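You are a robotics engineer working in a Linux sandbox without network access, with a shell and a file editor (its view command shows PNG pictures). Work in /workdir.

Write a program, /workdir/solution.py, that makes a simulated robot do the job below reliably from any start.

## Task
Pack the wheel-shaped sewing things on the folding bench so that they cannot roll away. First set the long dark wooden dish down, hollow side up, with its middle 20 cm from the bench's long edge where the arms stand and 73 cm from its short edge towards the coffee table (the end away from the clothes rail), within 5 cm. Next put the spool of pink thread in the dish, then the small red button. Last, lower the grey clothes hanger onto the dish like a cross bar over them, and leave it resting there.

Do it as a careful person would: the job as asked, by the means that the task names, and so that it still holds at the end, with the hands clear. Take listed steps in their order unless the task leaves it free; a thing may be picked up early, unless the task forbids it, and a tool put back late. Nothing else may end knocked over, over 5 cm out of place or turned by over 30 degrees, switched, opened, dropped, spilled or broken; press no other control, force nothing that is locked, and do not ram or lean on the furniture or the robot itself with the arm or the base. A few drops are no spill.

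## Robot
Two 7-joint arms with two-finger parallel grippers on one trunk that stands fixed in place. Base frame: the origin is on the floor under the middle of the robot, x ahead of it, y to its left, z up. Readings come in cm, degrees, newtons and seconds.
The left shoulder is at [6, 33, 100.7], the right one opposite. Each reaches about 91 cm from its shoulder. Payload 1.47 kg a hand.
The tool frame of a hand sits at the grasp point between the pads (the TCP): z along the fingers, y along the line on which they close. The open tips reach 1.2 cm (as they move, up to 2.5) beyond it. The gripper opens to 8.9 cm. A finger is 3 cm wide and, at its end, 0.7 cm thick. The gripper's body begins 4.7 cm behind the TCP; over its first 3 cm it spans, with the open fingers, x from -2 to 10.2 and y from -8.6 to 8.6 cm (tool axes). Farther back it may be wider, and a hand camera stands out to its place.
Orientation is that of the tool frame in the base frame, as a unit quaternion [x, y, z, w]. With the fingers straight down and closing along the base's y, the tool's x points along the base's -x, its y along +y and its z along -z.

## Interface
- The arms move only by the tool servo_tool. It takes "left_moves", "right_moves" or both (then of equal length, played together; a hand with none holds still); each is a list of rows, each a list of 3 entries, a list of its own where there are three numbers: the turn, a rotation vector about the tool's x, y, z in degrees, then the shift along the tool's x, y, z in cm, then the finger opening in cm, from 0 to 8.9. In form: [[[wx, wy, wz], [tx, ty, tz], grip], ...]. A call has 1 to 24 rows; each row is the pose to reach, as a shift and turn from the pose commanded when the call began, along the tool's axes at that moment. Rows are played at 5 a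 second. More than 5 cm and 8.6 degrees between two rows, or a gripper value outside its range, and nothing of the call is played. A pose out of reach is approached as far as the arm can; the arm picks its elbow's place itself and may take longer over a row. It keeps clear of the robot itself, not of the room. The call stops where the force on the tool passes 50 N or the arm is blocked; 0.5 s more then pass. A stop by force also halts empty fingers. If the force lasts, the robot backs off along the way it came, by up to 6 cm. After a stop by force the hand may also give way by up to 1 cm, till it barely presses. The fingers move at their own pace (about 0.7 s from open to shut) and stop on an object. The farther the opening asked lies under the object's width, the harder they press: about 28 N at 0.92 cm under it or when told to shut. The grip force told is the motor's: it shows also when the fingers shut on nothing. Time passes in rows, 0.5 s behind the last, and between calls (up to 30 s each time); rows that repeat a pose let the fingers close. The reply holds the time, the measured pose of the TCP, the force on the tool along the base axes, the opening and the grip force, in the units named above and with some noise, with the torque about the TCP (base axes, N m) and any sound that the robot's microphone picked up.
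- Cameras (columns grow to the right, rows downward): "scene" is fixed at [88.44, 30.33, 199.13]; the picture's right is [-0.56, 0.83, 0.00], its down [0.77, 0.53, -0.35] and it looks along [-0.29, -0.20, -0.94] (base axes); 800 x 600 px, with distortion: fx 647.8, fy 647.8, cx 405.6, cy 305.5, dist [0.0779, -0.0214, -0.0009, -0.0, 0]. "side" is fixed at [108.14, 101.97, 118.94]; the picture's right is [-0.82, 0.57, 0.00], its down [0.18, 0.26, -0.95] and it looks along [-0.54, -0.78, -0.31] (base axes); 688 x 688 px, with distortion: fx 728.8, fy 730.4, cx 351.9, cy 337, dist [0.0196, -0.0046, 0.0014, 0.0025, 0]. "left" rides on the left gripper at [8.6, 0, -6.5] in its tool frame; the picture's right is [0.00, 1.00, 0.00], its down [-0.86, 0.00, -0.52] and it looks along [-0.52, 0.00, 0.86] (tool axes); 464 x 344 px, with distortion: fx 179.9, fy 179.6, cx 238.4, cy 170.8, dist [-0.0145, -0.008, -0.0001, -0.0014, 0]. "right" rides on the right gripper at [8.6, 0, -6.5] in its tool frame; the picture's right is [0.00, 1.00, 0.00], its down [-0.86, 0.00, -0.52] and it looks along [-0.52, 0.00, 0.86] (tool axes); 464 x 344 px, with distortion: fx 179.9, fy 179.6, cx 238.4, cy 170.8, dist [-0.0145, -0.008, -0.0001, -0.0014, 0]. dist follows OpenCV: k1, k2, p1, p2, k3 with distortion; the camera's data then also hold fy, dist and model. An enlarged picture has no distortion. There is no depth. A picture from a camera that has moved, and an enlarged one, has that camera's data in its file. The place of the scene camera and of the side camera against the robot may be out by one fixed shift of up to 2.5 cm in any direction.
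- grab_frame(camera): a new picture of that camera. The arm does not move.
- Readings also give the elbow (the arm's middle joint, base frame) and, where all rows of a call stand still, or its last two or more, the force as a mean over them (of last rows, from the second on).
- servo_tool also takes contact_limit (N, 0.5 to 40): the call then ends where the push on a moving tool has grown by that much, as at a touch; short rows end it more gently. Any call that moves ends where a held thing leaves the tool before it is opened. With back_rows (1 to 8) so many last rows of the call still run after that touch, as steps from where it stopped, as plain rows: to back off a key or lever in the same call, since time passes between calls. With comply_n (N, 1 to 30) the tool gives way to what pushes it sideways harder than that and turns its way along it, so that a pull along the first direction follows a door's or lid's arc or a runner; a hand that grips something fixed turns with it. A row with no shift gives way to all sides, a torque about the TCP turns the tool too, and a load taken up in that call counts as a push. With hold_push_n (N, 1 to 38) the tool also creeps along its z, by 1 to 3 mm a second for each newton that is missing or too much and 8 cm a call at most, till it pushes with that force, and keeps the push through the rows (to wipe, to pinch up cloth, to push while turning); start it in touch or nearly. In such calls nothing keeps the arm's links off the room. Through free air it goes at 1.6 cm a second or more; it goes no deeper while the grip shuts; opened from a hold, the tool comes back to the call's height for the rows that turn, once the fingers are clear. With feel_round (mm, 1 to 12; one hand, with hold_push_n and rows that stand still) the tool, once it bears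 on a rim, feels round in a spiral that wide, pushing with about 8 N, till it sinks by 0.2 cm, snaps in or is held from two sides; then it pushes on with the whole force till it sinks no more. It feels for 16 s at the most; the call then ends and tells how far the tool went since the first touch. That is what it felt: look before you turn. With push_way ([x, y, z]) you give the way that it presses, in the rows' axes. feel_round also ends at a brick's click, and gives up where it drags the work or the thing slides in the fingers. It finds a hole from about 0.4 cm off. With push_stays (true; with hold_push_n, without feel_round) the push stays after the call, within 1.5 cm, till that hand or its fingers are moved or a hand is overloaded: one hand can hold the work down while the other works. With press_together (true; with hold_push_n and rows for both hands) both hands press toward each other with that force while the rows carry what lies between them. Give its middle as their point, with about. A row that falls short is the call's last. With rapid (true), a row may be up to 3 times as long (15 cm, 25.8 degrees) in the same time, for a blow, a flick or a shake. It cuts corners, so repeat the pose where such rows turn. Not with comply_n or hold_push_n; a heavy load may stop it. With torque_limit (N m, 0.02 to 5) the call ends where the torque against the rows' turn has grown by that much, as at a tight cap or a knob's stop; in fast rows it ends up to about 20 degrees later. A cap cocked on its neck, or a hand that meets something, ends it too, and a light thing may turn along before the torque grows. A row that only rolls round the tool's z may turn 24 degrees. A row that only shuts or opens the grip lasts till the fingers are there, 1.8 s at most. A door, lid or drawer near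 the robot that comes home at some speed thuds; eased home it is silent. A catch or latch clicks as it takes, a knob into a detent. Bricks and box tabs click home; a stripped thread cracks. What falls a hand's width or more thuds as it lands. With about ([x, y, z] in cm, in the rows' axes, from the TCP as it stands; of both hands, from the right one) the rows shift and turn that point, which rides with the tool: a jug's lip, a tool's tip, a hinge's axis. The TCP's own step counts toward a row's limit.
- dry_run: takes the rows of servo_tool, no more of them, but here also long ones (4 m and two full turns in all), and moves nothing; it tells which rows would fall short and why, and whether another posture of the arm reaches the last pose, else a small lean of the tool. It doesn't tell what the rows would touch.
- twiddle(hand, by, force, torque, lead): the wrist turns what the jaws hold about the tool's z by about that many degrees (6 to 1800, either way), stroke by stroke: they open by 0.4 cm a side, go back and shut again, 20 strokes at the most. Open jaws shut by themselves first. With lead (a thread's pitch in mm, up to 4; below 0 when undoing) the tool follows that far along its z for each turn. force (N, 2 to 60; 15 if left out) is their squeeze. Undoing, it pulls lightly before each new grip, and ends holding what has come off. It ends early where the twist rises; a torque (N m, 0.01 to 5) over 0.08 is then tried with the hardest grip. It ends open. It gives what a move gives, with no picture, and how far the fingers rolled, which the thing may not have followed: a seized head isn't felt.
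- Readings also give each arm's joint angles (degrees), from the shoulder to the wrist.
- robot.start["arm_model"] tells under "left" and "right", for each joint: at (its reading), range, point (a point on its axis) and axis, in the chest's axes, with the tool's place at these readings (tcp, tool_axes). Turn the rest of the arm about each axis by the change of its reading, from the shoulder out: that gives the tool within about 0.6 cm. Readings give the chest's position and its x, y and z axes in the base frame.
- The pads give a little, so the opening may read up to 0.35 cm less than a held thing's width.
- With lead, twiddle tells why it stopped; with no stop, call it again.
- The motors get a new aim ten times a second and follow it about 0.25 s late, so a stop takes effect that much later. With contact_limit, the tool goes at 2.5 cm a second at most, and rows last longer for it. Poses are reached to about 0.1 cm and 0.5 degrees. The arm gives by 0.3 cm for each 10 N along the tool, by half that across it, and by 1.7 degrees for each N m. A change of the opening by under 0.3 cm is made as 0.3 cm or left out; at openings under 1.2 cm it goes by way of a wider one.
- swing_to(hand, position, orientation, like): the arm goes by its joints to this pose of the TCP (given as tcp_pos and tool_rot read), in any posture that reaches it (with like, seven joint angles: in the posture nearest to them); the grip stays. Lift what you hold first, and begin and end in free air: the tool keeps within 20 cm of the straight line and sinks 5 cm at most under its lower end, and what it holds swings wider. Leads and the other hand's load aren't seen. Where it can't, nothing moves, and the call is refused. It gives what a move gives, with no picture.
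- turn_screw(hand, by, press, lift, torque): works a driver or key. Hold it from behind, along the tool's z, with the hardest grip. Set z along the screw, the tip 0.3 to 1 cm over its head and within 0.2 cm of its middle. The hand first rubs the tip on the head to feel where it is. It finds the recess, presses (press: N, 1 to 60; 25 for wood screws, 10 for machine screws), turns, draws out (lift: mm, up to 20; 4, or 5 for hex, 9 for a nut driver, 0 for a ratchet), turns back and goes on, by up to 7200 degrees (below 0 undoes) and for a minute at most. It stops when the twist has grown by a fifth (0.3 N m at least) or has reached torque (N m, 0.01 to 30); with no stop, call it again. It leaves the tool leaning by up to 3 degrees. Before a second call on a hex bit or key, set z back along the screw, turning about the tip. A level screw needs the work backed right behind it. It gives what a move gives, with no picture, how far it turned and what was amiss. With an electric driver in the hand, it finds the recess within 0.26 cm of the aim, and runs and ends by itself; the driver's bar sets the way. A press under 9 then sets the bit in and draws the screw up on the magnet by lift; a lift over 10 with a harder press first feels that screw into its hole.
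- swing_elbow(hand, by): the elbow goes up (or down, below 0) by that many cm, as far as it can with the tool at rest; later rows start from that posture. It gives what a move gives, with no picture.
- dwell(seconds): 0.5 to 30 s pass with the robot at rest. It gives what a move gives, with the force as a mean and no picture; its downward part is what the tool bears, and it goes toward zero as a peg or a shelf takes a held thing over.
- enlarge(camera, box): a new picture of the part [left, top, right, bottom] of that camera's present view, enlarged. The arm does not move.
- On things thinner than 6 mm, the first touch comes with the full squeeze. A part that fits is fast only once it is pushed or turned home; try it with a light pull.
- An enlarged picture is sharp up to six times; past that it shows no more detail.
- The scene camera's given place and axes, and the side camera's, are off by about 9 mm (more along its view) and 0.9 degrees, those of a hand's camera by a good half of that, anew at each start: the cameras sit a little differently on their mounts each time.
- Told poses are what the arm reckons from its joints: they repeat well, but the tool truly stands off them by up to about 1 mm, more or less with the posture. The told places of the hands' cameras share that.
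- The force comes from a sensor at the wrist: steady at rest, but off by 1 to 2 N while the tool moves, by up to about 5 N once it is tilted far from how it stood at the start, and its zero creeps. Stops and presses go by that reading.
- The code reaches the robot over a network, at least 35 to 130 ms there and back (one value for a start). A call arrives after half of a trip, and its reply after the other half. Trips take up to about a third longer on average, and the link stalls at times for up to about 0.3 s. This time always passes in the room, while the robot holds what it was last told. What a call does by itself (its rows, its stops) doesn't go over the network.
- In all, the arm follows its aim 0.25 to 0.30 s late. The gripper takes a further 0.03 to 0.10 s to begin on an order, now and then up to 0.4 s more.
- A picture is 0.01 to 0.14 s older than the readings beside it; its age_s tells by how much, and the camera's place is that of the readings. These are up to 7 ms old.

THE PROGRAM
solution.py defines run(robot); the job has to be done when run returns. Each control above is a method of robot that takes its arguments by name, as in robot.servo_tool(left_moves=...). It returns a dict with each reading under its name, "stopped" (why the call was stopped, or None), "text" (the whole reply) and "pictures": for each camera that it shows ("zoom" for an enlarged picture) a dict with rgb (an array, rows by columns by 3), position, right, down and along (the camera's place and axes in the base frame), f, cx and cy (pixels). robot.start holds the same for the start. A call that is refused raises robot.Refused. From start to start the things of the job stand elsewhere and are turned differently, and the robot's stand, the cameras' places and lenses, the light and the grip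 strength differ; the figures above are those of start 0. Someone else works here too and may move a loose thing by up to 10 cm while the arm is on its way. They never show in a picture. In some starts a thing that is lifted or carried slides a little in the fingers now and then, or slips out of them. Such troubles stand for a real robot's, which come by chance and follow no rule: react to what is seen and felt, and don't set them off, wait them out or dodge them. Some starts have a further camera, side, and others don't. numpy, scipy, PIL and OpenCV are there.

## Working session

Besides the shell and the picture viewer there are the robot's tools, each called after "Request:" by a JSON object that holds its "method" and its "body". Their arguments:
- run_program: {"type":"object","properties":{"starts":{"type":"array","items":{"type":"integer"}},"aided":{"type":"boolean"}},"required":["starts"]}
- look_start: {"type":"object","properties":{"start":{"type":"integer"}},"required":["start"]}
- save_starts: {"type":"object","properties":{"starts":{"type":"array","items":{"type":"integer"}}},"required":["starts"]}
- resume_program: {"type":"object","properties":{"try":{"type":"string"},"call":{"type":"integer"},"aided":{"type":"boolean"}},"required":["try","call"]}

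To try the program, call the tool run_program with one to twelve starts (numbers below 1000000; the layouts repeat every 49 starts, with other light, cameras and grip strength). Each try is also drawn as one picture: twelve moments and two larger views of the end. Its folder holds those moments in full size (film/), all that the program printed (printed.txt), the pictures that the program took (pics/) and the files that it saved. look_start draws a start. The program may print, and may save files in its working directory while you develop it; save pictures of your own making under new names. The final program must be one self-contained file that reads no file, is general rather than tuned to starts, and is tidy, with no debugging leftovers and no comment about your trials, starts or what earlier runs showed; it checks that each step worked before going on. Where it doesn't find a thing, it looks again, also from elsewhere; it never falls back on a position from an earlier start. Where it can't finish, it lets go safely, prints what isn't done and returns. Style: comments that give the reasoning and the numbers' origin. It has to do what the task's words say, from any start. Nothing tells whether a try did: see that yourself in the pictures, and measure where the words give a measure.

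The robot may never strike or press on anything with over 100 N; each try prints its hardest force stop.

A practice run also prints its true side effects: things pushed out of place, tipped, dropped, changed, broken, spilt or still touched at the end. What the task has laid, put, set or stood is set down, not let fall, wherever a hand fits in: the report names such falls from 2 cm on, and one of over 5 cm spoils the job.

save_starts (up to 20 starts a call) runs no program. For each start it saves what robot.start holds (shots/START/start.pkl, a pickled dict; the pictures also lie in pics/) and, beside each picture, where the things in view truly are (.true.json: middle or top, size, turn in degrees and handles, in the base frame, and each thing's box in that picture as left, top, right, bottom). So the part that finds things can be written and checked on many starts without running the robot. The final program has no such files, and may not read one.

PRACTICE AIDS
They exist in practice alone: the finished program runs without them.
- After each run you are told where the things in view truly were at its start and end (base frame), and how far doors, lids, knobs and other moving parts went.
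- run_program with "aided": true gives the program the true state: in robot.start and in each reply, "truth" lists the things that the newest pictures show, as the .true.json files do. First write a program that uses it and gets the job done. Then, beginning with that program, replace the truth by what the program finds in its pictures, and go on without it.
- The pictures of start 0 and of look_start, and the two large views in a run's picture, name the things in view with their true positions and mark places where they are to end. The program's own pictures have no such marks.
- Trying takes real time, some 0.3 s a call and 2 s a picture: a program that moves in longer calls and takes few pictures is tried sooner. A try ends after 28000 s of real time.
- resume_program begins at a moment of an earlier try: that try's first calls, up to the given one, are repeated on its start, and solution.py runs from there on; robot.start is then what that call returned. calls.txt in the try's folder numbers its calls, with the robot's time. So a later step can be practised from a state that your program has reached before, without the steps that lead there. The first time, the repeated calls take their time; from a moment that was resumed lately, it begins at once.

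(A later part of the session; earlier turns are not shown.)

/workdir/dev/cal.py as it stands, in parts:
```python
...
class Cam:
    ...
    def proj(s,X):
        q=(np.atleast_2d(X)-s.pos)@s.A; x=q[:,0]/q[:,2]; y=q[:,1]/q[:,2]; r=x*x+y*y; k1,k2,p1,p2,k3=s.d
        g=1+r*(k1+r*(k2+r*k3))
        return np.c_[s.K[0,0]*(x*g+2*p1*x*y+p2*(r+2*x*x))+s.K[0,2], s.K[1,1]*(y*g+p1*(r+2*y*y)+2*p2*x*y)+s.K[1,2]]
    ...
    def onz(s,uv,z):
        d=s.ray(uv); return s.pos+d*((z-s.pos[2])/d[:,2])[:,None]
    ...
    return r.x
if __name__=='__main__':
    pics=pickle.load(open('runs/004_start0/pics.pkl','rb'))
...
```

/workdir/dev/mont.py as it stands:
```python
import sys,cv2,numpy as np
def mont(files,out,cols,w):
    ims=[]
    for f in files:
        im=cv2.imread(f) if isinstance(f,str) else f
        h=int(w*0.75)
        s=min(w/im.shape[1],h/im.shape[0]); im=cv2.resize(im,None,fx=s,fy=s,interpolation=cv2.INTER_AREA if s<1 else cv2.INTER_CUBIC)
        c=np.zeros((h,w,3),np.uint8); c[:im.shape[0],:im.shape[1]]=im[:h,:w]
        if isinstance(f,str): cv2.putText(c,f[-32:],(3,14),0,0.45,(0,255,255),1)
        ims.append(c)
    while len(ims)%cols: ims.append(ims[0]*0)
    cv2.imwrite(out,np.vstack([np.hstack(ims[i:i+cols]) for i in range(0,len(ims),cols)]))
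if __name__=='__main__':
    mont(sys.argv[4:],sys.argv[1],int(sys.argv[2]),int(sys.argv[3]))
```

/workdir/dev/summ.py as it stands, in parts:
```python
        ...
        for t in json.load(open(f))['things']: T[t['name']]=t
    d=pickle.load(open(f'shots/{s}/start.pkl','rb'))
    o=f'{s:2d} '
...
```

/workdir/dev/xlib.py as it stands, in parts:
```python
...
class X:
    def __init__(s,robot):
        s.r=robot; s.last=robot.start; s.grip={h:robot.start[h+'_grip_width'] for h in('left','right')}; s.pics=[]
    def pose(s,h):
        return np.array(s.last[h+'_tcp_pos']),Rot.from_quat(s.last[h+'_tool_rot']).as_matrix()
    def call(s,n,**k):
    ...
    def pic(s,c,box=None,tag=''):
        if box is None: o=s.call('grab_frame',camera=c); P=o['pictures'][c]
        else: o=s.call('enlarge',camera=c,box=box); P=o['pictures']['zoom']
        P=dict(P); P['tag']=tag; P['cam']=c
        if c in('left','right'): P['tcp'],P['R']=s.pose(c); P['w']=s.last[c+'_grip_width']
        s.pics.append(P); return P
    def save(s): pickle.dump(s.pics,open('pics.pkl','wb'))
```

Request:
{"method": "run_program", "body": {"starts": [0], "aided": true}}

```text
start 0: the program ran to its end; ended at 198 s after 129 calls; force stops 0; side effects: none; picture: runs/006_start0/film.png
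truly, at the start (base frame, cm): wooden dish middle [65.6, 50.9, 80.6], turned -90.0 degrees; front of the bench top [65.0, 0.0, 76.0], turned -90.0 degrees; thread spool middle [69.3, 10.6, 78.1], turned 26.0 degrees; button middle [63.0, 8.0, 76.2], turned 135.0 degrees; clothes hanger middle [59.2, -40.0, 76.4], turned -90.0 degrees
truly, at the end (base frame, cm): wooden dish middle [65.7, 51.1, 80.6], turned -90.0 degrees; front of the bench top [65.0, 0.0, 76.0], turned -90.0 degrees; thread spool middle [65.6, 54.1, 79.5], turned 4.0 degrees; button middle [65.8, 47.0, 78.6], turned -86.0 degrees; clothes hanger middle [59.2, -40.1, 76.4], turned -90.0 degrees; lint wad middle [80.0, 65.5, 76.4], turned -90.0 degrees; lint wad middle [88.0, 66.3, 76.3], turned -37.0 degrees; lint wad middle [94.8, 63.5, 76.3], turned 14.0 degrees
02 -1.480e+01 -1.000e-01] F [0.2, -0.3, 0.2] T [0.04, 0.02, 0.01] w 2.73 16.3 q [10.0, 33.2, -28.7, 106.1, 34.8, 33.9, -40.3] stopped in row 15 (left hand): the force on the tool changed by as much as was asked; the commanded pose now lies on the row's line, as far along as the tool got
    [('thread spool', [65.6, 49.2, 80.4], 46.0, 0)]
    [('thread spool', [65.6, 49.6, 80.4], 45.0, 9)]
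touch left t 175.2 [63.41, 7.86, 78.67] [-179.9   -9.8  -20.2] F [0.3, -0.2, 0.3] T [0.02, 0.07, 0.0] w 3.59 0.1 q [40.7, 38.6, -19.3, 99.0, 18.6, 35.6, -8.2] stopped in row 12 (left hand): the force on the tool changed by as much as was asked; the commanded pose now lies on the row's line, as far along as the tool got
shut left t 179.8 [63.44, 7.85, 78.75] [-179.9   -9.8  -20.2] F [0.2, -0.2, 0.1] T [0.03, 0.04, 0.0] w 2.16 16.7 q [40.7, 38.5, -19.3, 99.0, 18.6, 35.6, -8.1] None
    [('button', [63.0, 8.0, 76.2], 135.0, 0)]
up left t 184.4 [63.37, 7.87, 89.78] [-179.9   -9.8  -20.2] F [0.2, -0.1, -0.1] T [0.02, 0.03, 0.0] w 2.16 17.1 q [42.4, 28.4, -22.2, 95.4, 12.9, 48.8, -4.4] None
    [('button', [62.9, 8.0, 87.2], 135.0, 0)]
down left t 190.2 [66.19, 53.99, 82.91] [-180.    -9.9   -7.1] F [-0.4, -1.3, 1.9] T [0.04, 0.09, 0.01] w 1.51 0.0 q [0.0, 37.7, -25.0, 93.4, 27.5, 45.7, -44.5] stopped in row 3 (left hand): the force on the tool changed by as much as was asked; the commanded pose now lies on the row's line, as far along as the tool got
    [('button', [65.8, 47.0, 78.6], -86.0, 173)]
    [('thread spool', [65.6, 54.1, 79.5], 4.0, 85), ('button', [65.8, 47.0, 78.6], -86.0, 173)]
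dict_items([('stopped', None), ('text', 'left hand would fall short: row 2 (row 2: the arm is stretched; short by 21.2 cm and 0.0 degrees; no clear posture reaches the last pose from here)'), ('left hand would fall short', 'row 2 (row 2: the arm is stretched; short by 21.2 cm and 0.0 degrees; no clear posture reaches the last pose from here)'), ('truth', [{'name': 'wooden dish', 'centre': [65.7, 51.1, 80.6], 'size': [43.0, 12.4, 9.3], 'yaw': -90.0, 'tilt': 0, 'foot_top_z': [76.0, 85.3]}, {'name': 'front of the bench', 'top': [65.0, 0.0, 76.0], 'size': [20.0, 20.0], 'yaw': -90.0}, {'name': 'thread spool', 'centre': [65.6, 54.1, 79.5], 'size': [2.8, 2.8, 4.3], 'yaw': 4.0, 'tilt': 85, 'foot_top_z': [77.3, 81.7]}, {'name': 'button', 'centre': [65.8, 47.0, 78.6], 'size': [2.2, 2.1, 0.4], 'yaw': -86.0, 'tilt': 173, 'foot_top_z': [78.3, 79.0]}, {'name': 'clothes hanger', 'centre': [59.2, -40.1,
```

```bash
cd /workdir; tail -n +19 runs/006_start0/printed.txt | cut -c1-180 | head -21;  python3 dev/mont.py dev/m1.png 5 372 $(ls runs/006_start0/pics/*.png | tail -20)
```

```text
 right t 98.4 [69.93, -44.93, 90.0] [-179.9   -0.2   90.2] F [-0.1, 0.4, 0.6] T [-0.06, -0.02, -0.01] w 8.88 0.0 q [-10.2, 39.7, -0.7, 71.6, 0.7, 68.9, -101.1] None
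touch right t 102.0 [69.85, -45.07, 78.55] [1.798e+02 1.000e-01 9.020e+01] F [-0.7, -0.1, 1.0] T [0.02, -0.05, 0.01] w 3.0 0.5 q [-10.5, 46.9, -0.2, 78.8, 0.2, 54.1, -100.9] stoppe
shut right t 105.5 [69.85, -45.07, 78.68] [1.798e+02 1.000e-01 9.020e+01] F [-0.2, 0.2, 0.6] T [-0.05, -0.05, 0.01] w 0.71 28.2 q [-10.5, 46.7, -0.2, 79.0, 0.1, 54.1, -100.8] None
    [('clothes hanger', [59.3, -40.0, 76.4], -90.0, 90)]
up right t 108.8 [69.88, -45.0, 83.67] [1.798e+02 1.000e-01 9.020e+01] F [0.1, 0.4, 0.3] T [-0.08, 0.0, -0.01] w 0.71 27.8 q [-10.6, 42.7, 0.0, 77.3, -0.1, 59.8, -100.7] None
    [('clothes hanger', [59.3, -40.0, 81.4], -90.0, 90)]
up right t 124.5 [69.88, -45.01, 83.67] [1.798e+02 1.000e-01 9.020e+01] F [0.2, 0.1, 0.3] T [-0.04, 0.0, -0.01] w 0.71 28.5 q [-10.6, 42.7, 0.0, 77.3, -0.1, 59.8, -100.7] None
    [('clothes hanger', [59.3, -40.0, 81.3], -90.0, 91)]
down right t 129.0 [69.83, -45.15, 78.6] [1.798e+02 1.000e-01 9.020e+01] F [-0.2, -0.1, 1.3] T [0.05, -0.06, 0.0] w 0.71 27.4 q [-11.0, 46.7, 0.3, 79.0, -0.3, 54.0, -100.7] stopped
 left t 138.6 [68.79, 10.9, 90.08] [-179.9  -15.   -19.7] F [-0.1, -0.2, 0.0] T [0.02, 0.0, 0.0] w 8.88 0.0 q [39.5, 33.4, -25.3, 89.9, 19.2, 45.5, -11.8] None
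shut left t 147.9 [68.77, 10.68, 79.44] [-180.   -15.1  -20.3] F [0.1, -0.4, 2.6] T [0.06, 0.02, 0.0] w 2.73 16.6 q [36.3, 42.4, -19.8, 93.3, 23.4, 32.8, -15.3] None
    [('thread spool', [69.2, 10.5, 78.2], 26.0, 0)]
up left t 152.3 [68.7, 10.78, 90.34] [180.  -15.1 -20.2] F [0.1, -0.4, -0.1] T [0.06, 0.02, 0.01] w 2.73 16.5 q [39.6, 33.1, -25.3, 90.0, 19.2, 45.6, -12.2] None
    [('thread spool', [69.2, 10.6, 89.0], 26.0, 0)]
down left t 160.7 [65.1, 49.23, 81.72] [ 1.799e+02 -1.480e+01 -1.000e-01] F [0.2, -0.3, 0.2] T [0.04, 0.02, 0.01] w 2.73 16.3 q [10.0, 33.2, -28.7, 106.1, 34.8, 33.9, -40.3] stoppe
    [('thread spool', [65.6, 49.2, 80.4], 46.0, 0)]
    [('thread spool', [65.6, 49.6, 80.4], 45.0, 9)]
touch left t 175.2 [63.41, 7.86, 78.67] [-179.9   -9.8  -20.2] F [0.3, -0.2, 0.3] T [0.02, 0.07, 0.0] w 3.59 0.1 q [40.7, 38.6, -19.3, 99.0, 18.6, 35.6, -8.2] stopped in row 12 (le
shut left t 179.8 [63.44, 7.85, 78.75] [-179.9   -9.8  -20.2] F [0.2, -0.2, 0.1] T [0.03, 0.04, 0.0] w 2.16 16.7 q [40.7, 38.5, -19.3, 99.0, 18.6, 35.6, -8.1] None
    [('button', [63.0, 8.0, 76.2], 135.0, 0)]
up left t 184.4 [63.37, 7.87, 89.78] [-179.9   -9.8  -20.2] F [0.2, -0.1, -0.1] T [0.02, 0.03, 0.0] w 2.16 17.1 q [42.4, 28.4, -22.2, 95.4, 12.9, 48.8, -4.4] None
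```

View /workdir/dev/m1.png

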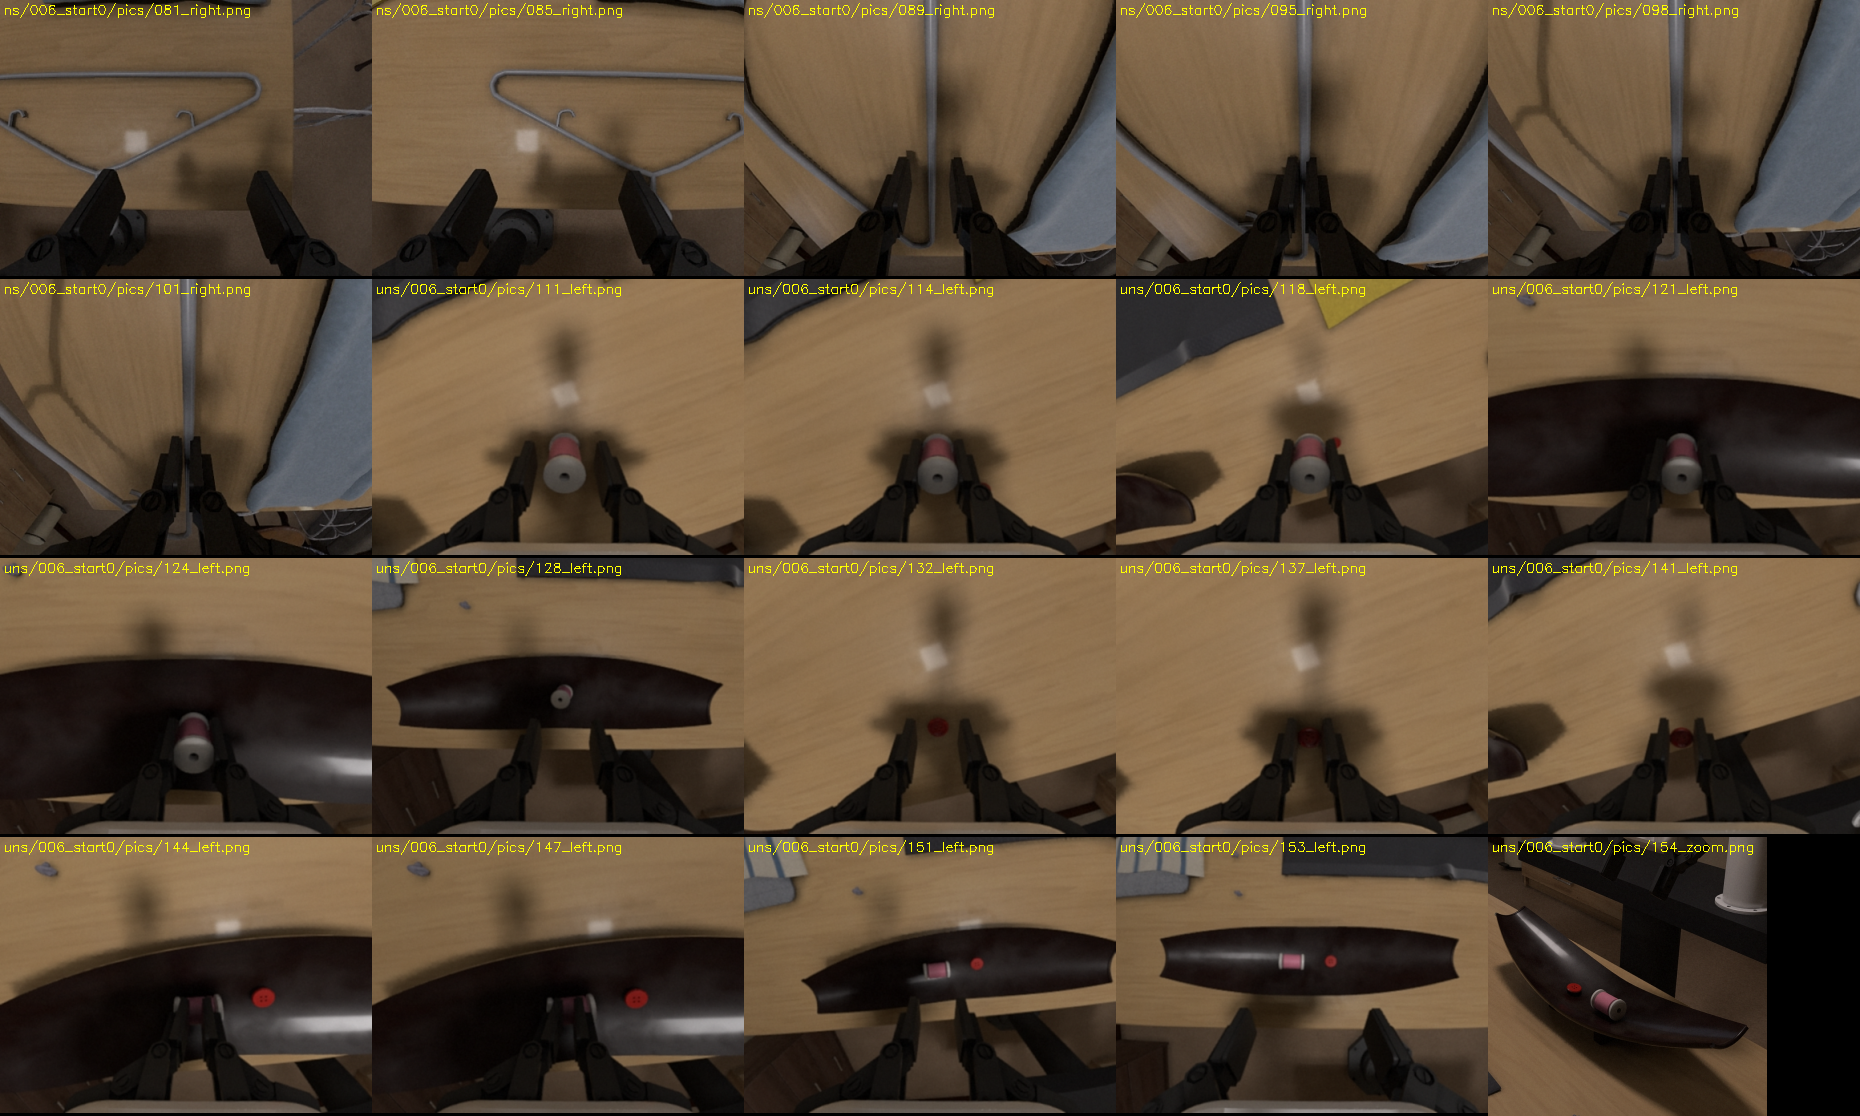

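```bash
cd /workdir; tail -22 runs/006_start0/calls.txt | cut -c1-200; ls runs/006_start0/film
```

```text
108 172.3 s grab_frame
109 175.2 s servo_tool
110 176.8 s servo_tool
111 178.2 s servo_tool
112 179.8 s dwell
113 179.9 s grab_frame
114 182.9 s servo_tool
115 184.4 s dwell
116 184.5 s grab_frame
117 187.3 s servo_tool
118 189.1 s servo_tool
119 189.1 s grab_frame
120 190.2 s servo_tool
121 190.3 s grab_frame
122 191.3 s servo_tool
123 192.9 s dwell
124 195.9 s servo_tool
125 196.0 s grab_frame
126 197.3 s servo_tool
127 197.4 s grab_frame
128 197.5 s enlarge
129 197.5 s dry_run
00_0s.png
01_12s.png
02_30s.png
03_42s.png
04_60s.png
05_70s.png
06_86s.png
07_98s.png
08_132s.png
09_152s.png
10_180s.png
11_198s.png
```

```bash
cd /workdir; cat > dev/cal2.py <<'E'
import sys; sys.path.insert(0,'dev')
from cal import *
from mont import mont
from scipy.ndimage import map_coordinates
pics=pickle.load(open('runs/006_start0/pics.pkl','rb'))
def centroid(P,X,kind):
    C=Cam(P); uv=C.proj(X)[0]; r=P['rgb'].astype(float)+1
    m=(r[...,0]/r[...,1]>2.4)&(r[...,0]>40) if kind=='b' else (r[...,2]/r[...,0]>0.8)&(r[...,1]>100)
    n,l,st,ce=cv2.connectedComponentsWithStats(m.astype(np.uint8))
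    ks=[k for k in range(1,n) if st[k,4]>40]
    if not ks: return None
    k=min(ks,key=lambda k:np.linalg.norm(ce[k]-uv))
    if np.linalg.norm(ce[k]-uv)>16: return None
    h=cv2.convexHull(np.argwhere(l==k)[:,::-1].astype(np.int32)); M=cv2.moments(h); return np.array([M['m10'],M['m01']])/M['m00']
B=np.array([63,8,76.25]); S=np.array([69.3,10.6,80.25]); out={}; ims=[]
for h in('left','right'):
    Ps=[P for P in pics if P['tag']=='cal' and P['cam']==h]
    ob=[(P,X,centroid(P,X,k)) for P in Ps for X,k in((B,'b'),(S,'s'))]; ob=[o for o in ob if o[2] is not None]
    r=least_squares(lambda c:np.concatenate([Cam(P,c).proj(X)[0]-u for P,X,u in ob]),np.zeros(6),loss='soft_l1',f_scale=0.5)
    print(h,len(ob),np.round(r.x,2),np.round(r.fun,1)); out[h]=r.x
    P=[P for P in pics if P['tag']=='fz' and P['cam']==h][0]; C=Cam(P,r.x); im=cv2.resize(P['rgb'][...,::-1],None,fx=3,fy=3,interpolation=cv2.INTER_CUBIC); im=(255*(im/255)**0.5).astype(np.uint8)
    for sy in(1,-1):
        for a,b in [((1.5,4.44,1.13),(-1.5,4.44,1.13)),((1.5,4.44,1.13),(1.5,5.14,1.13)),((1.5,5.14,1.13),(1.5,5.14,-1)),((-1.5,4.44,1.13),(-1.5,4.44,-3))]:
            uv=(C.proj(P['tcp']+(np.array([a,b])*[1,sy,1])@P['R'].T)+0.5)*3-0.5; cv2.line(im,tuple(uv[0].round().astype(int)),tuple(uv[1].round().astype(int)),(0,255,0),1)
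    ims.append(im[300:900])
pickle.dump(out,open('dev/c0.pkl','wb')); cv2.imwrite('dev/m1.png',np.vstack(ims))
E
python3 dev/cal2.py
```

```text
left 12 [ 0.35 -0.17 -0.39  0.55 -0.14  0.8 ] [ 0.6 -5.   0.1 -1.1 -0.5  0.2  0.2  0.3  0.  -0.9  0.   1.6 -0.2  1.5
 -0.1 -1.3  1.6 -0.1 -5.4  1.9  0.5  0.4 -0.3 -0.2]
right 10 [-0.57  0.36  0.75 -0.4  -0.08 -1.39] [ 0.1 -0.3  0.  -0.3 -0.1  0.1  0.3 -1.4  0.1 -0.4 -0.2  0.6  4.1  4.6
 -0.9  0.  -0.5  0.8  0.1 -0.1]
```

View /workdir/dev/m1.png

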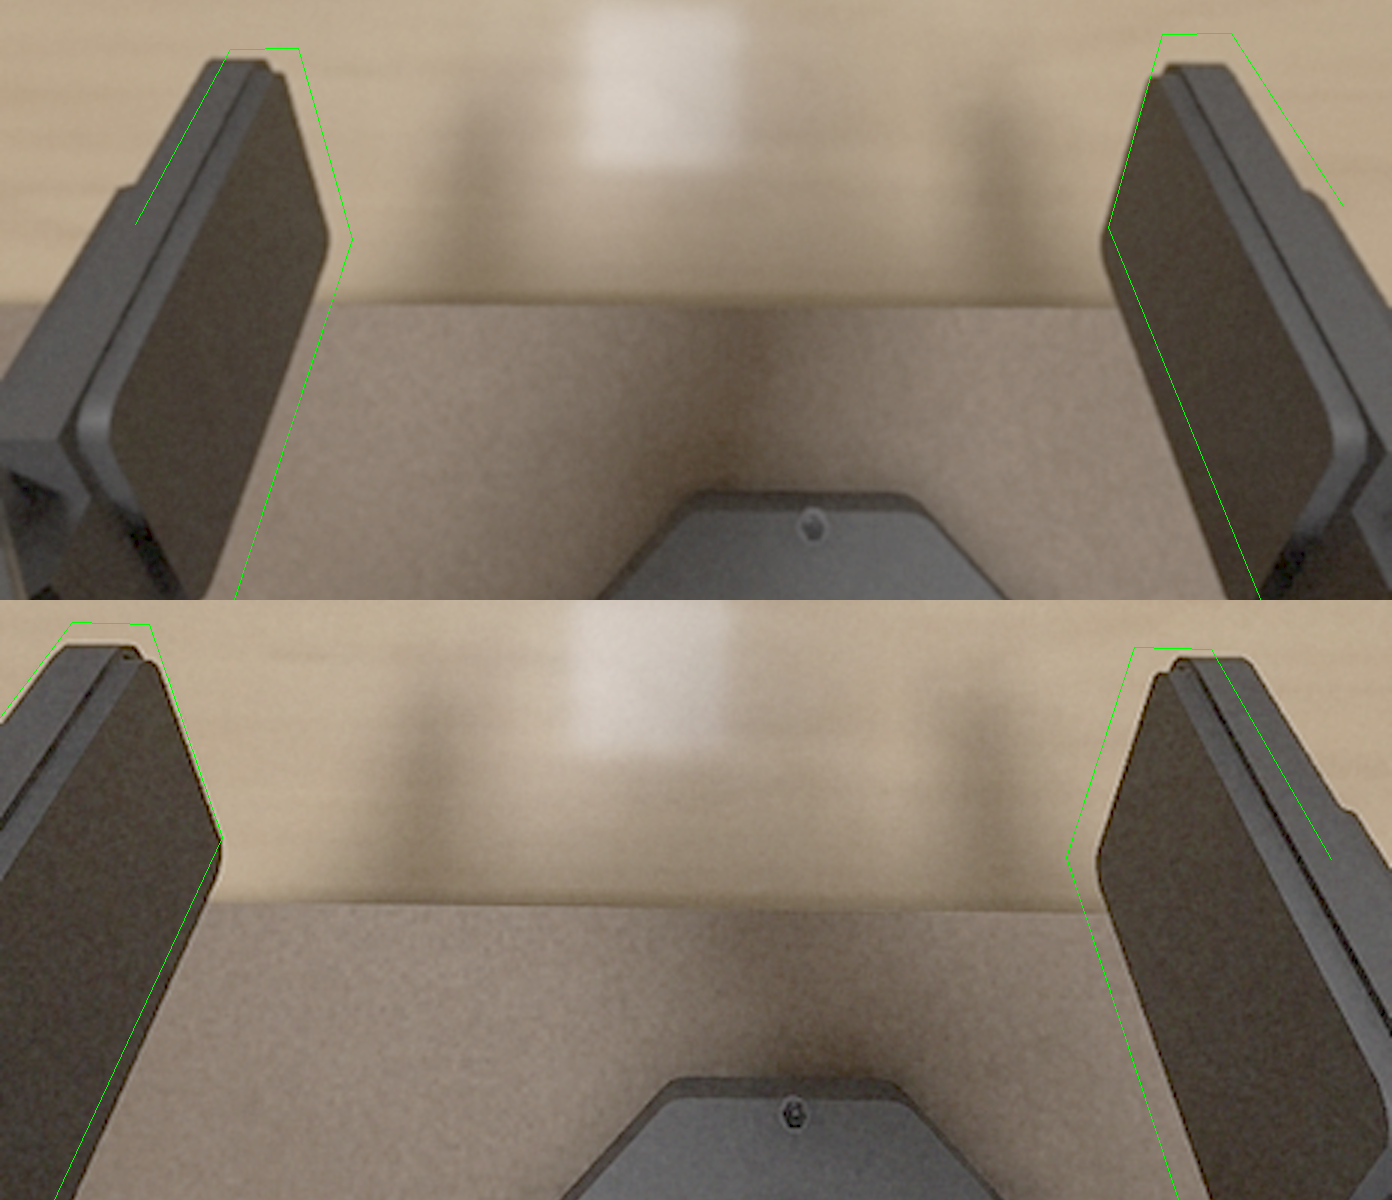

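```bash
cd /workdir; cat > dev/fing.py <<'E'
import sys; sys.path.insert(0,'dev')
from cal import *
from scipy.ndimage import map_coordinates
from scipy.sparse import lil_matrix
def edges(m,w):
    h=w/2
    E=[((1.5,h+0.3,m[0]),(1.5,h+0.6,m[0]),3),((1.0,h,m[1]),(-1.0,h,m[1]),8),((-m[2],h,0.5),(-m[2],h+m[6],-3),10),((1.5,h+m[3],0.8),(1.5,h+m[3],-0.1),6),((1.5,h+m[4],-0.9),(1.5,h+m[5],-2.3),8)]
    P=[];T=[]
    for sy in(1,-1):
        for k,(a,b,n) in enumerate(E):
            a=np.array(a)*[1,sy,1];b=np.array(b)*[1,sy,1]; P.append(np.linspace(a,b,n)); T.append(np.tile((b-a)/np.linalg.norm(b-a)*sy*(1 if k in(0,3,4) else -1),(n,1)))
    return np.vstack(P),np.vstack(T)
def observe(P,c,m,rng):
    C=Cam(P,c); X,T=edges(m,P['w']); W=P['tcp']+X@P['R'].T; uv=C.proj(W); t=C.proj(W+0.05*T@P['R'].T)-uv; n=np.c_[t[:,1],-t[:,0]]; n/=np.linalg.norm(n,axis=1)[:,None]
    s=np.arange(-rng-1,rng+1.01,0.25); g=cv2.GaussianBlur(P['rgb'][...,0].astype(float),(0,0),0.7); pts=uv[:,None]+s[None,:,None]*n[:,None]
    pr=map_coordinates(g,[pts[...,1],pts[...,0]],order=1); d=pr[:,8:]-pr[:,:-8]; k=d.argmax(1); ins=pr[np.arange(len(k)),np.maximum(k-4,0)]
    return (d.max(1)>18)&(k>0)&(k<d.shape[1]-1),uv+n*s[4:-4][k][:,None],n
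def resid(P,c,m,o):
    ok,e,n=o; return np.sum((Cam(P,c).proj(P['tcp']+edges(m,P['w'])[0]@P['R'].T)-e)*n,1)*ok/0.3
SIG=np.array([.45,.45,.45,.5,.5,.5])
def coarse(P,m):
    g=np.log(cv2.GaussianBlur(P['rgb'][...,0].astype(float),(0,0),1)+20); X,T=edges(m,P['w']); C=Cam(P); best=None
    W=P['tcp']+X@P['R'].T; t=C.proj(W+0.05*T@P['R'].T)-C.proj(W); n=np.c_[t[:,1],-t[:,0]]; n/=np.linalg.norm(n,axis=1)[:,None]
    a=np.arange(-1.5,1.51,0.15); G=np.stack(np.meshgrid(a,a,a),-1).reshape(-1,3)
    uv=C.proj((P['tcp']+(X[None]-G[:,None])@P['R'].T).reshape(-1,3)).reshape(len(G),-1,2)
    f=lambda p:map_coordinates(g,[p[...,1],p[...,0]],order=1)
    return np.r_[G[(f(uv+2.5*n)-f(uv-2.5*n)).mean(1).argmax()],0,0,0]
def calib(P,m):
    c=coarse(P,m)
    for rng in(4,3,2):
        o=observe(P,c,m,rng); c=least_squares(lambda c:np.r_[resid(P,c,m,o),c/SIG],c,loss='soft_l1').x
    return c,o
if __name__=='__main__':
    Ps=[]
    for s in range(36):
        d=pickle.load(open(f'shots/{s}/start.pkl','rb'))
        for h in('left','right'):
            P=dict(d['pictures'][h]); P['tcp']=np.array(d[h+'_tcp_pos']); P['R']=Rot.from_quat(d[h+'_tool_rot']).as_matrix(); P['w']=d[h+'_grip_width']; Ps.append(P)
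    print(sorted(set(P['w'] for P in Ps)), sorted(set((P['cx'],P['cy']) for P in Ps))[:4])
    m=np.array([1.1,1.0,1.5,0.72,0.9,0.9,0])
    for it in range(2):
        cs,os_=zip(*[calib(P,m) for P in Ps]); cs=np.array(cs)
        print('mean',cs.mean(0).round(2),'sd',cs.std(0).round(2),'max',abs(cs).max(0).round(2))
        f=lambda x:np.concatenate([np.r_[resid(P,x[7+6*i:13+6*i],x[:7],o),x[7+6*i:13+6*i]/SIG] for i,(P,o) in enumerate(zip(Ps,os_))])
        n=len(f(np.r_[m,cs.ravel()]))//len(Ps); S=lil_matrix((n*len(Ps),7+6*len(Ps))); S[:,:7]=1
        for i in range(len(Ps)): S[i*n:(i+1)*n,7+6*i:13+6*i]=1
        r=least_squares(f,np.r_[m,cs.ravel()],jac_sparsity=S,loss='soft_l1',max_nfev=25); m=r.x[:7]; print(m.round(3),np.median(abs(r.fun[r.fun!=0]))*0.3)
    np.save('dev/fm.npy',m)
    pics=pickle.load(open('runs/006_start0/pics.pkl','rb'))
    for h in('left','right'):
        for P in [P for P in pics if P['cam']==h and P['tag'] in('cal','fz')]: print(h,P['tag'],calib(P,m)[0].round(2))
E
time python3 dev/fing.py
```

```text
[8.87, 8.88, 8.89] [(238.4, 170.8)]
mean [ 0.12 -0.07  0.26 -1.79  0.61 -0.23] sd [0.34 0.22 0.65 0.91 0.75 0.49] max [1.21 0.79 1.7  4.56 2.57 1.93]
[ 1.118  1.092  1.396  0.77   0.866  0.875 -0.005] 0.1501325669187591
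mean [-0.05 -0.02  0.05 -0.03  0.45 -0.1 ] sd [0.33 0.2  0.64 0.84 0.64 0.42] max [1.01 0.67 1.58 2.62 2.64 1.25]
[1.129 1.09  1.38  0.783 0.876 0.886 0.003] 0.1725985391405773
left cal [ 0.38  0.01 -0.34  1.19 -0.5  -0.21]
left cal [ 0.37  0.04 -0.35  1.27 -0.56 -0.1 ]
left cal [ 0.4  -0.08 -0.26  0.29 -0.12 -0.22]
left cal [ 0.39 -0.11 -0.37  1.51 -0.13 -0.08]
left cal [ 0.27 -0.01 -0.35  1.   -0.33 -0.19]
left cal [ 0.45 -0.07 -0.36  1.38 -0.41 -0.17]
left cal [ 0.37  0.02 -0.4   1.34 -0.49 -0.14]
left cal [ 0.37  0.04 -0.4   1.4  -0.53 -0.23]
left fz [ 0.41  0.08 -0.38  1.2  -0.76 -0.16]
right cal [-0.43  0.1   1.1  -1.45  0.8  -1.06]
right cal [-0.52  0.12  1.06 -1.19  0.74 -0.91]
right cal [-0.5   0.32  0.97 -0.47 -0.03 -0.8 ]
right cal [-0.55  0.1   1.06 -1.29  0.82 -0.92]
right cal [-0.38  0.24  1.08 -1.26  0.52 -0.81]
right cal [-0.51  0.14  1.01 -1.4   1.02 -0.37]
right cal [-0.44  0.1   1.07 -1.35  0.86 -0.88]
right cal [-0.55  0.16  1.02 -0.99  0.43 -0.82]
right fz [-0.51  0.28  1.09 -1.36 -0.19 -0.65]
real	0m38.581s
user	0m53.974s
sys	0m1.573s
```

```bash
cd /workdir; sed -i 's/^SIG=.*/SIG=np.array([.45,.45,.6,.02,.02,.5])/' dev/fing.py; python3 dev/fing.py | head -14
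cat > dev/hfit.py <<'E'
import sys; sys.path.insert(0,'dev')
from fing import *
m=np.load('dev/fm.npy')
pics=pickle.load(open('runs/006_start0/pics.pkl','rb'))
c=np.median([calib(P,m)[0] for P in pics if P['cam']=='right' and P['tag']=='cal'],0); print(c)
cl=np.median([calib(P,m)[0] for P in pics if P['cam']=='left' and P['tag']=='cal'],0); print(cl); pickle.dump({'left':cl,'right':c},open('dev/c0.pkl','wb'))
res=0.03; a=np.arange(-23,23,res); b=np.arange(-2,24,res); A,B=np.meshgrid(a,b)
W=np.c_[70.3-B.ravel(),-40+A.ravel(),np.full(A.size,76.35)]
out=[]
for P in [P for P in pics if P['tag']=='hanger'][:3]:
    uv=Cam(P,c).proj(W).reshape(*A.shape,2).astype(np.float32); out.append(cv2.remap(P['rgb'],uv[...,0],uv[...,1],cv2.INTER_CUBIC))
im=np.ascontiguousarray((255*((0.5*out[0]+0.5*out[2])/255)**0.6).astype(np.uint8)[...,::-1])
for k in range(-22,23,2): x=int((k+23)/res); cv2.line(im,(x,0),(x,2000),(0,160,0),1); cv2.putText(im,str(k),(x+2,14),0,0.5,(0,0,0))
for k in range(0,24,2): y=int((k+2)/res); cv2.line(im,(0,y),(3000,y),(0,160,0),1); cv2.putText(im,str(k),(2,y-2),0,0.5,(0,0,0))
cv2.imwrite('dev/m1.png',im)
E
python3 dev/hfit.py
```

```text
[8.87, 8.88, 8.89] [(238.4, 170.8)]
mean [-0.05  0.08 -0.01 -0.    0.    0.03] sd [0.39 0.3  0.57 0.   0.   0.43] max [1.21 0.89 1.59 0.01 0.01 1.24]
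[ 1.533  1.243  1.136  0.949  1.052  1.062 -0.013] 0.18152778404600903
mean [ 0.19  0.09  0.21 -0.    0.    0.16] sd [0.4  0.32 0.58 0.   0.   0.48] max [1.47 1.13 1.52 0.01 0.01 1.98]
[ 1.45   1.117  1.079  1.001  1.093  1.102 -0.01 ] 0.20364394445896217
left cal [ 0.81 -0.11 -0.12  0.01 -0.   -0.45]
left cal [ 0.81 -0.1  -0.12  0.01 -0.   -0.34]
left cal [ 0.75 -0.11 -0.19  0.    0.   -0.2 ]
left cal [ 0.87 -0.14 -0.11  0.   -0.   -0.29]
left cal [ 0.67 -0.1  -0.16  0.01 -0.   -0.35]
left cal [ 0.88 -0.17 -0.1   0.01 -0.   -0.33]
left cal [ 0.81 -0.1  -0.16  0.01 -0.   -0.37]
left cal [ 0.82 -0.1  -0.14  0.01 -0.   -0.48]
left fz [ 0.85 -0.11 -0.17  0.01 -0.01 -0.47]
[-3.03602235e-01  2.86326534e-01  9.30142589e-01 -3.63911149e-03
  8.71401387e-04 -6.27696456e-01]
[ 0.80974944 -0.10827213 -0.13048659  0.00611893 -0.00244963 -0.34286899]
```

View /workdir/dev/m1.png

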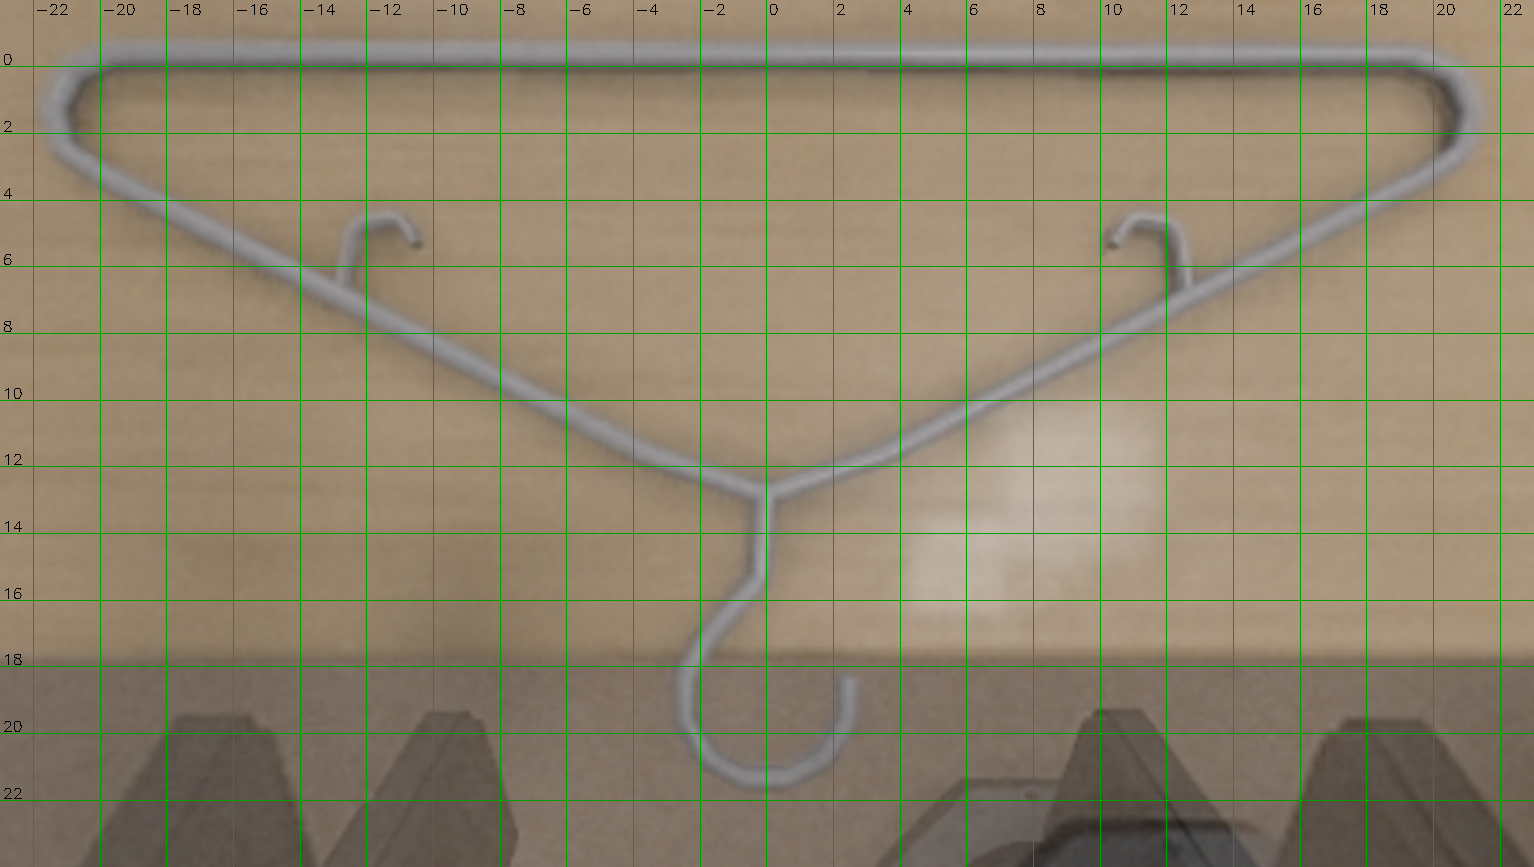

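```bash
cd /workdir; cat > dev/col.py <<'E'
import sys,json,glob; sys.path.insert(0,'dev')
from fing import *
m=np.array([1.129,1.09,1.38,0.783,0.876,0.886,0]); np.save('dev/fm.npy',m)
rows=[];err=[];cs=[]
for s in range(36):
    d=pickle.load(open(f'shots/{s}/start.pkl','rb')); T={}
    for f in glob.glob(f'shots/{s}/pics/*.true.json'):
        for t in json.load(open(f))['things']: T[t['name']]=t
    for h in('left','right'):
        P=dict(d['pictures'][h]); P['tcp']=np.array(d[h+'_tcp_pos']); P['R']=Rot.from_quat(d[h+'_tool_rot']).as_matrix(); P['w']=8.88
        c=calib(P,m)[0]; cs.append(c); C=Cam(P,c); im=P['rgb'].astype(float)
        w=im[...,0]-im[...,2]; wood=np.median(im[w>0.75*np.percentile(w,92)],0); n=cv2.GaussianBlur(im/wood,(0,0),0.6)
        def best(X,f,r=5):
            u,v=C.proj(X)[0].round().astype(int)
            if not(r<u<463-r and r<v<205): return [np.nan]*3,None
            a=n[v-r:v+r+1,u-r:u+r+1]; k=np.unravel_index(f(a).argmax(),a.shape[:2]); return a[k],np.array([u-r+k[1],v-r+k[0]])
        ros=lambda a:(a[...,0]-a[...,1])/(a[...,0]+a[...,1]+0.3)
        b,ub=best(np.array(T['button']['centre']),ros); sp,_=best(np.array(T['thread spool']['centre']),ros); fl,_=best(np.array(T['thread spool']['centre'])+[0,0,2.1],lambda a:a[...,2])
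        ha,_=best(np.array(T['clothes hanger']['centre'])+[3,9,0],lambda a:a[...,2]/(a[...,0]+0.2))
        di,_=best(np.array(T['wooden dish']['centre'])+[-2,-6,-1],lambda a:-abs(a[...,0]-np.median(a[...,0])),2)
        rows.append(np.r_[wood,b,sp,fl,ha,di])
        if ub is not None and ros(b)>0.3:
            yy,xx=np.mgrid[ub[1]-7:ub[1]+8,ub[0]-7:ub[0]+8]; k=ros(n[yy,xx])>0.5*ros(b); err.append(C.onz([[xx[k].mean(),yy[k].mean()]],76.25)[0,:2]-T['button']['centre'][:2])
R=np.array(rows); np.set_printoptions(precision=2,suppress=True,linewidth=160)
for i,nm in enumerate(['wood','button','thread','flange','hanger','dish']):
    a=R[:,3*i:3*i+3]; q=lambda v:np.nanpercentile(v,[0,10,50,90,100])
    print(nm,'g',q(a[:,1]),'r/g',q(a[:,0]/a[:,1]),'b/g',q(a[:,2]/a[:,1]),'ros',q(ros(a)))
print(np.mean(cs,0),np.std(cs,0)); print('button err',len(err),np.mean(err,0),np.std(err,0),np.abs(err).max(0))
pics=pickle.load(open('runs/006_start0/pics.pkl','rb'))
out={h:np.median([calib(P,m)[0] for P in pics if P['cam']==h and P['tag']=='cal'],0) for h in('left','right')}; print(out); pickle.dump(out,open('dev/c0.pkl','wb'))
E
python3 dev/col.py; sed -i "s/^c=np.array.*/c=pickle.load(open('dev\/c0.pkl','rb'))['left']/" dev/dishfit.py; python3 dev/dishfit.py
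```

```text
wood g [ 98. 106. 125. 148. 177.] r/g [1.17 1.21 1.28 1.34 1.38] b/g [0.63 0.67 0.7  0.74 0.76] ros [0.08 0.1  0.12 0.15 0.16]
button g [0.17 0.21 0.27 0.39 0.54] r/g [1.78 2.27 3.11 3.86 4.64] b/g [0.8  0.98 1.1  1.2  1.31] ros [0.23 0.31 0.4  0.46 0.49]
thread g [0.28 0.31 0.35 0.42 0.46] r/g [1.4  1.5  1.61 1.69 1.71] b/g [1.28 1.32 1.37 1.49 1.55] ros [0.13 0.16 0.18 0.19 0.2 ]
flange g [1.43 1.51 1.57 1.62 1.64] r/g [0.8  0.83 0.84 0.85 0.86] b/g [1.31 1.35 1.37 1.4  1.43] ros [-0.1  -0.08 -0.08 -0.07 -0.07]
hanger g [0.75 0.81 0.86 0.92 0.97] r/g [0.86 0.91 0.92 0.93 0.94] b/g [1.17 1.21 1.24 1.27 1.34] ros [-0.06 -0.04 -0.03 -0.03 -0.02]
dish g [0.15 0.16 0.22 0.26 0.28] r/g [1.04 1.05 1.11 1.24 1.37] b/g [1.1  1.14 1.25 1.32 1.39] ros [0.01 0.02 0.03 0.06 0.08]
[-0.04  0.08  0.05 -0.    0.    0.11] [0.39 0.3  0.57 0.   0.   0.41]
button err 45 [-0.24 -0.17] [0.35 0.29] [0.97 0.71]
{'left': array([ 0.5 , -0.11, -0.16,  0.  , -0.  , -0.34]), 'right': array([-0.59,  0.28,  0.89, -0.01,  0.  , -0.62])}
[65.53 50.72 90.61 21.39  6.14 -2.19 -1.33  3.73  6.47 -0.95  1.19 -0.36] 0.4234008374186039 608
[65.53 50.75 90.62 21.45  6.14 -2.28 -1.23  3.69  6.7  -1.17  1.14 -0.25] 0.4598345382548542 615
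[65.54 50.74 90.61 21.48  6.14 -2.29 -1.23  3.69  6.69 -1.18  1.12 -0.22] 0.4765852708111097 613
[65.54 50.74 90.62 21.48  6.14 -2.27 -1.24  3.69  6.65 -1.15  1.1  -0.21] 0.49267275357661067 614
```

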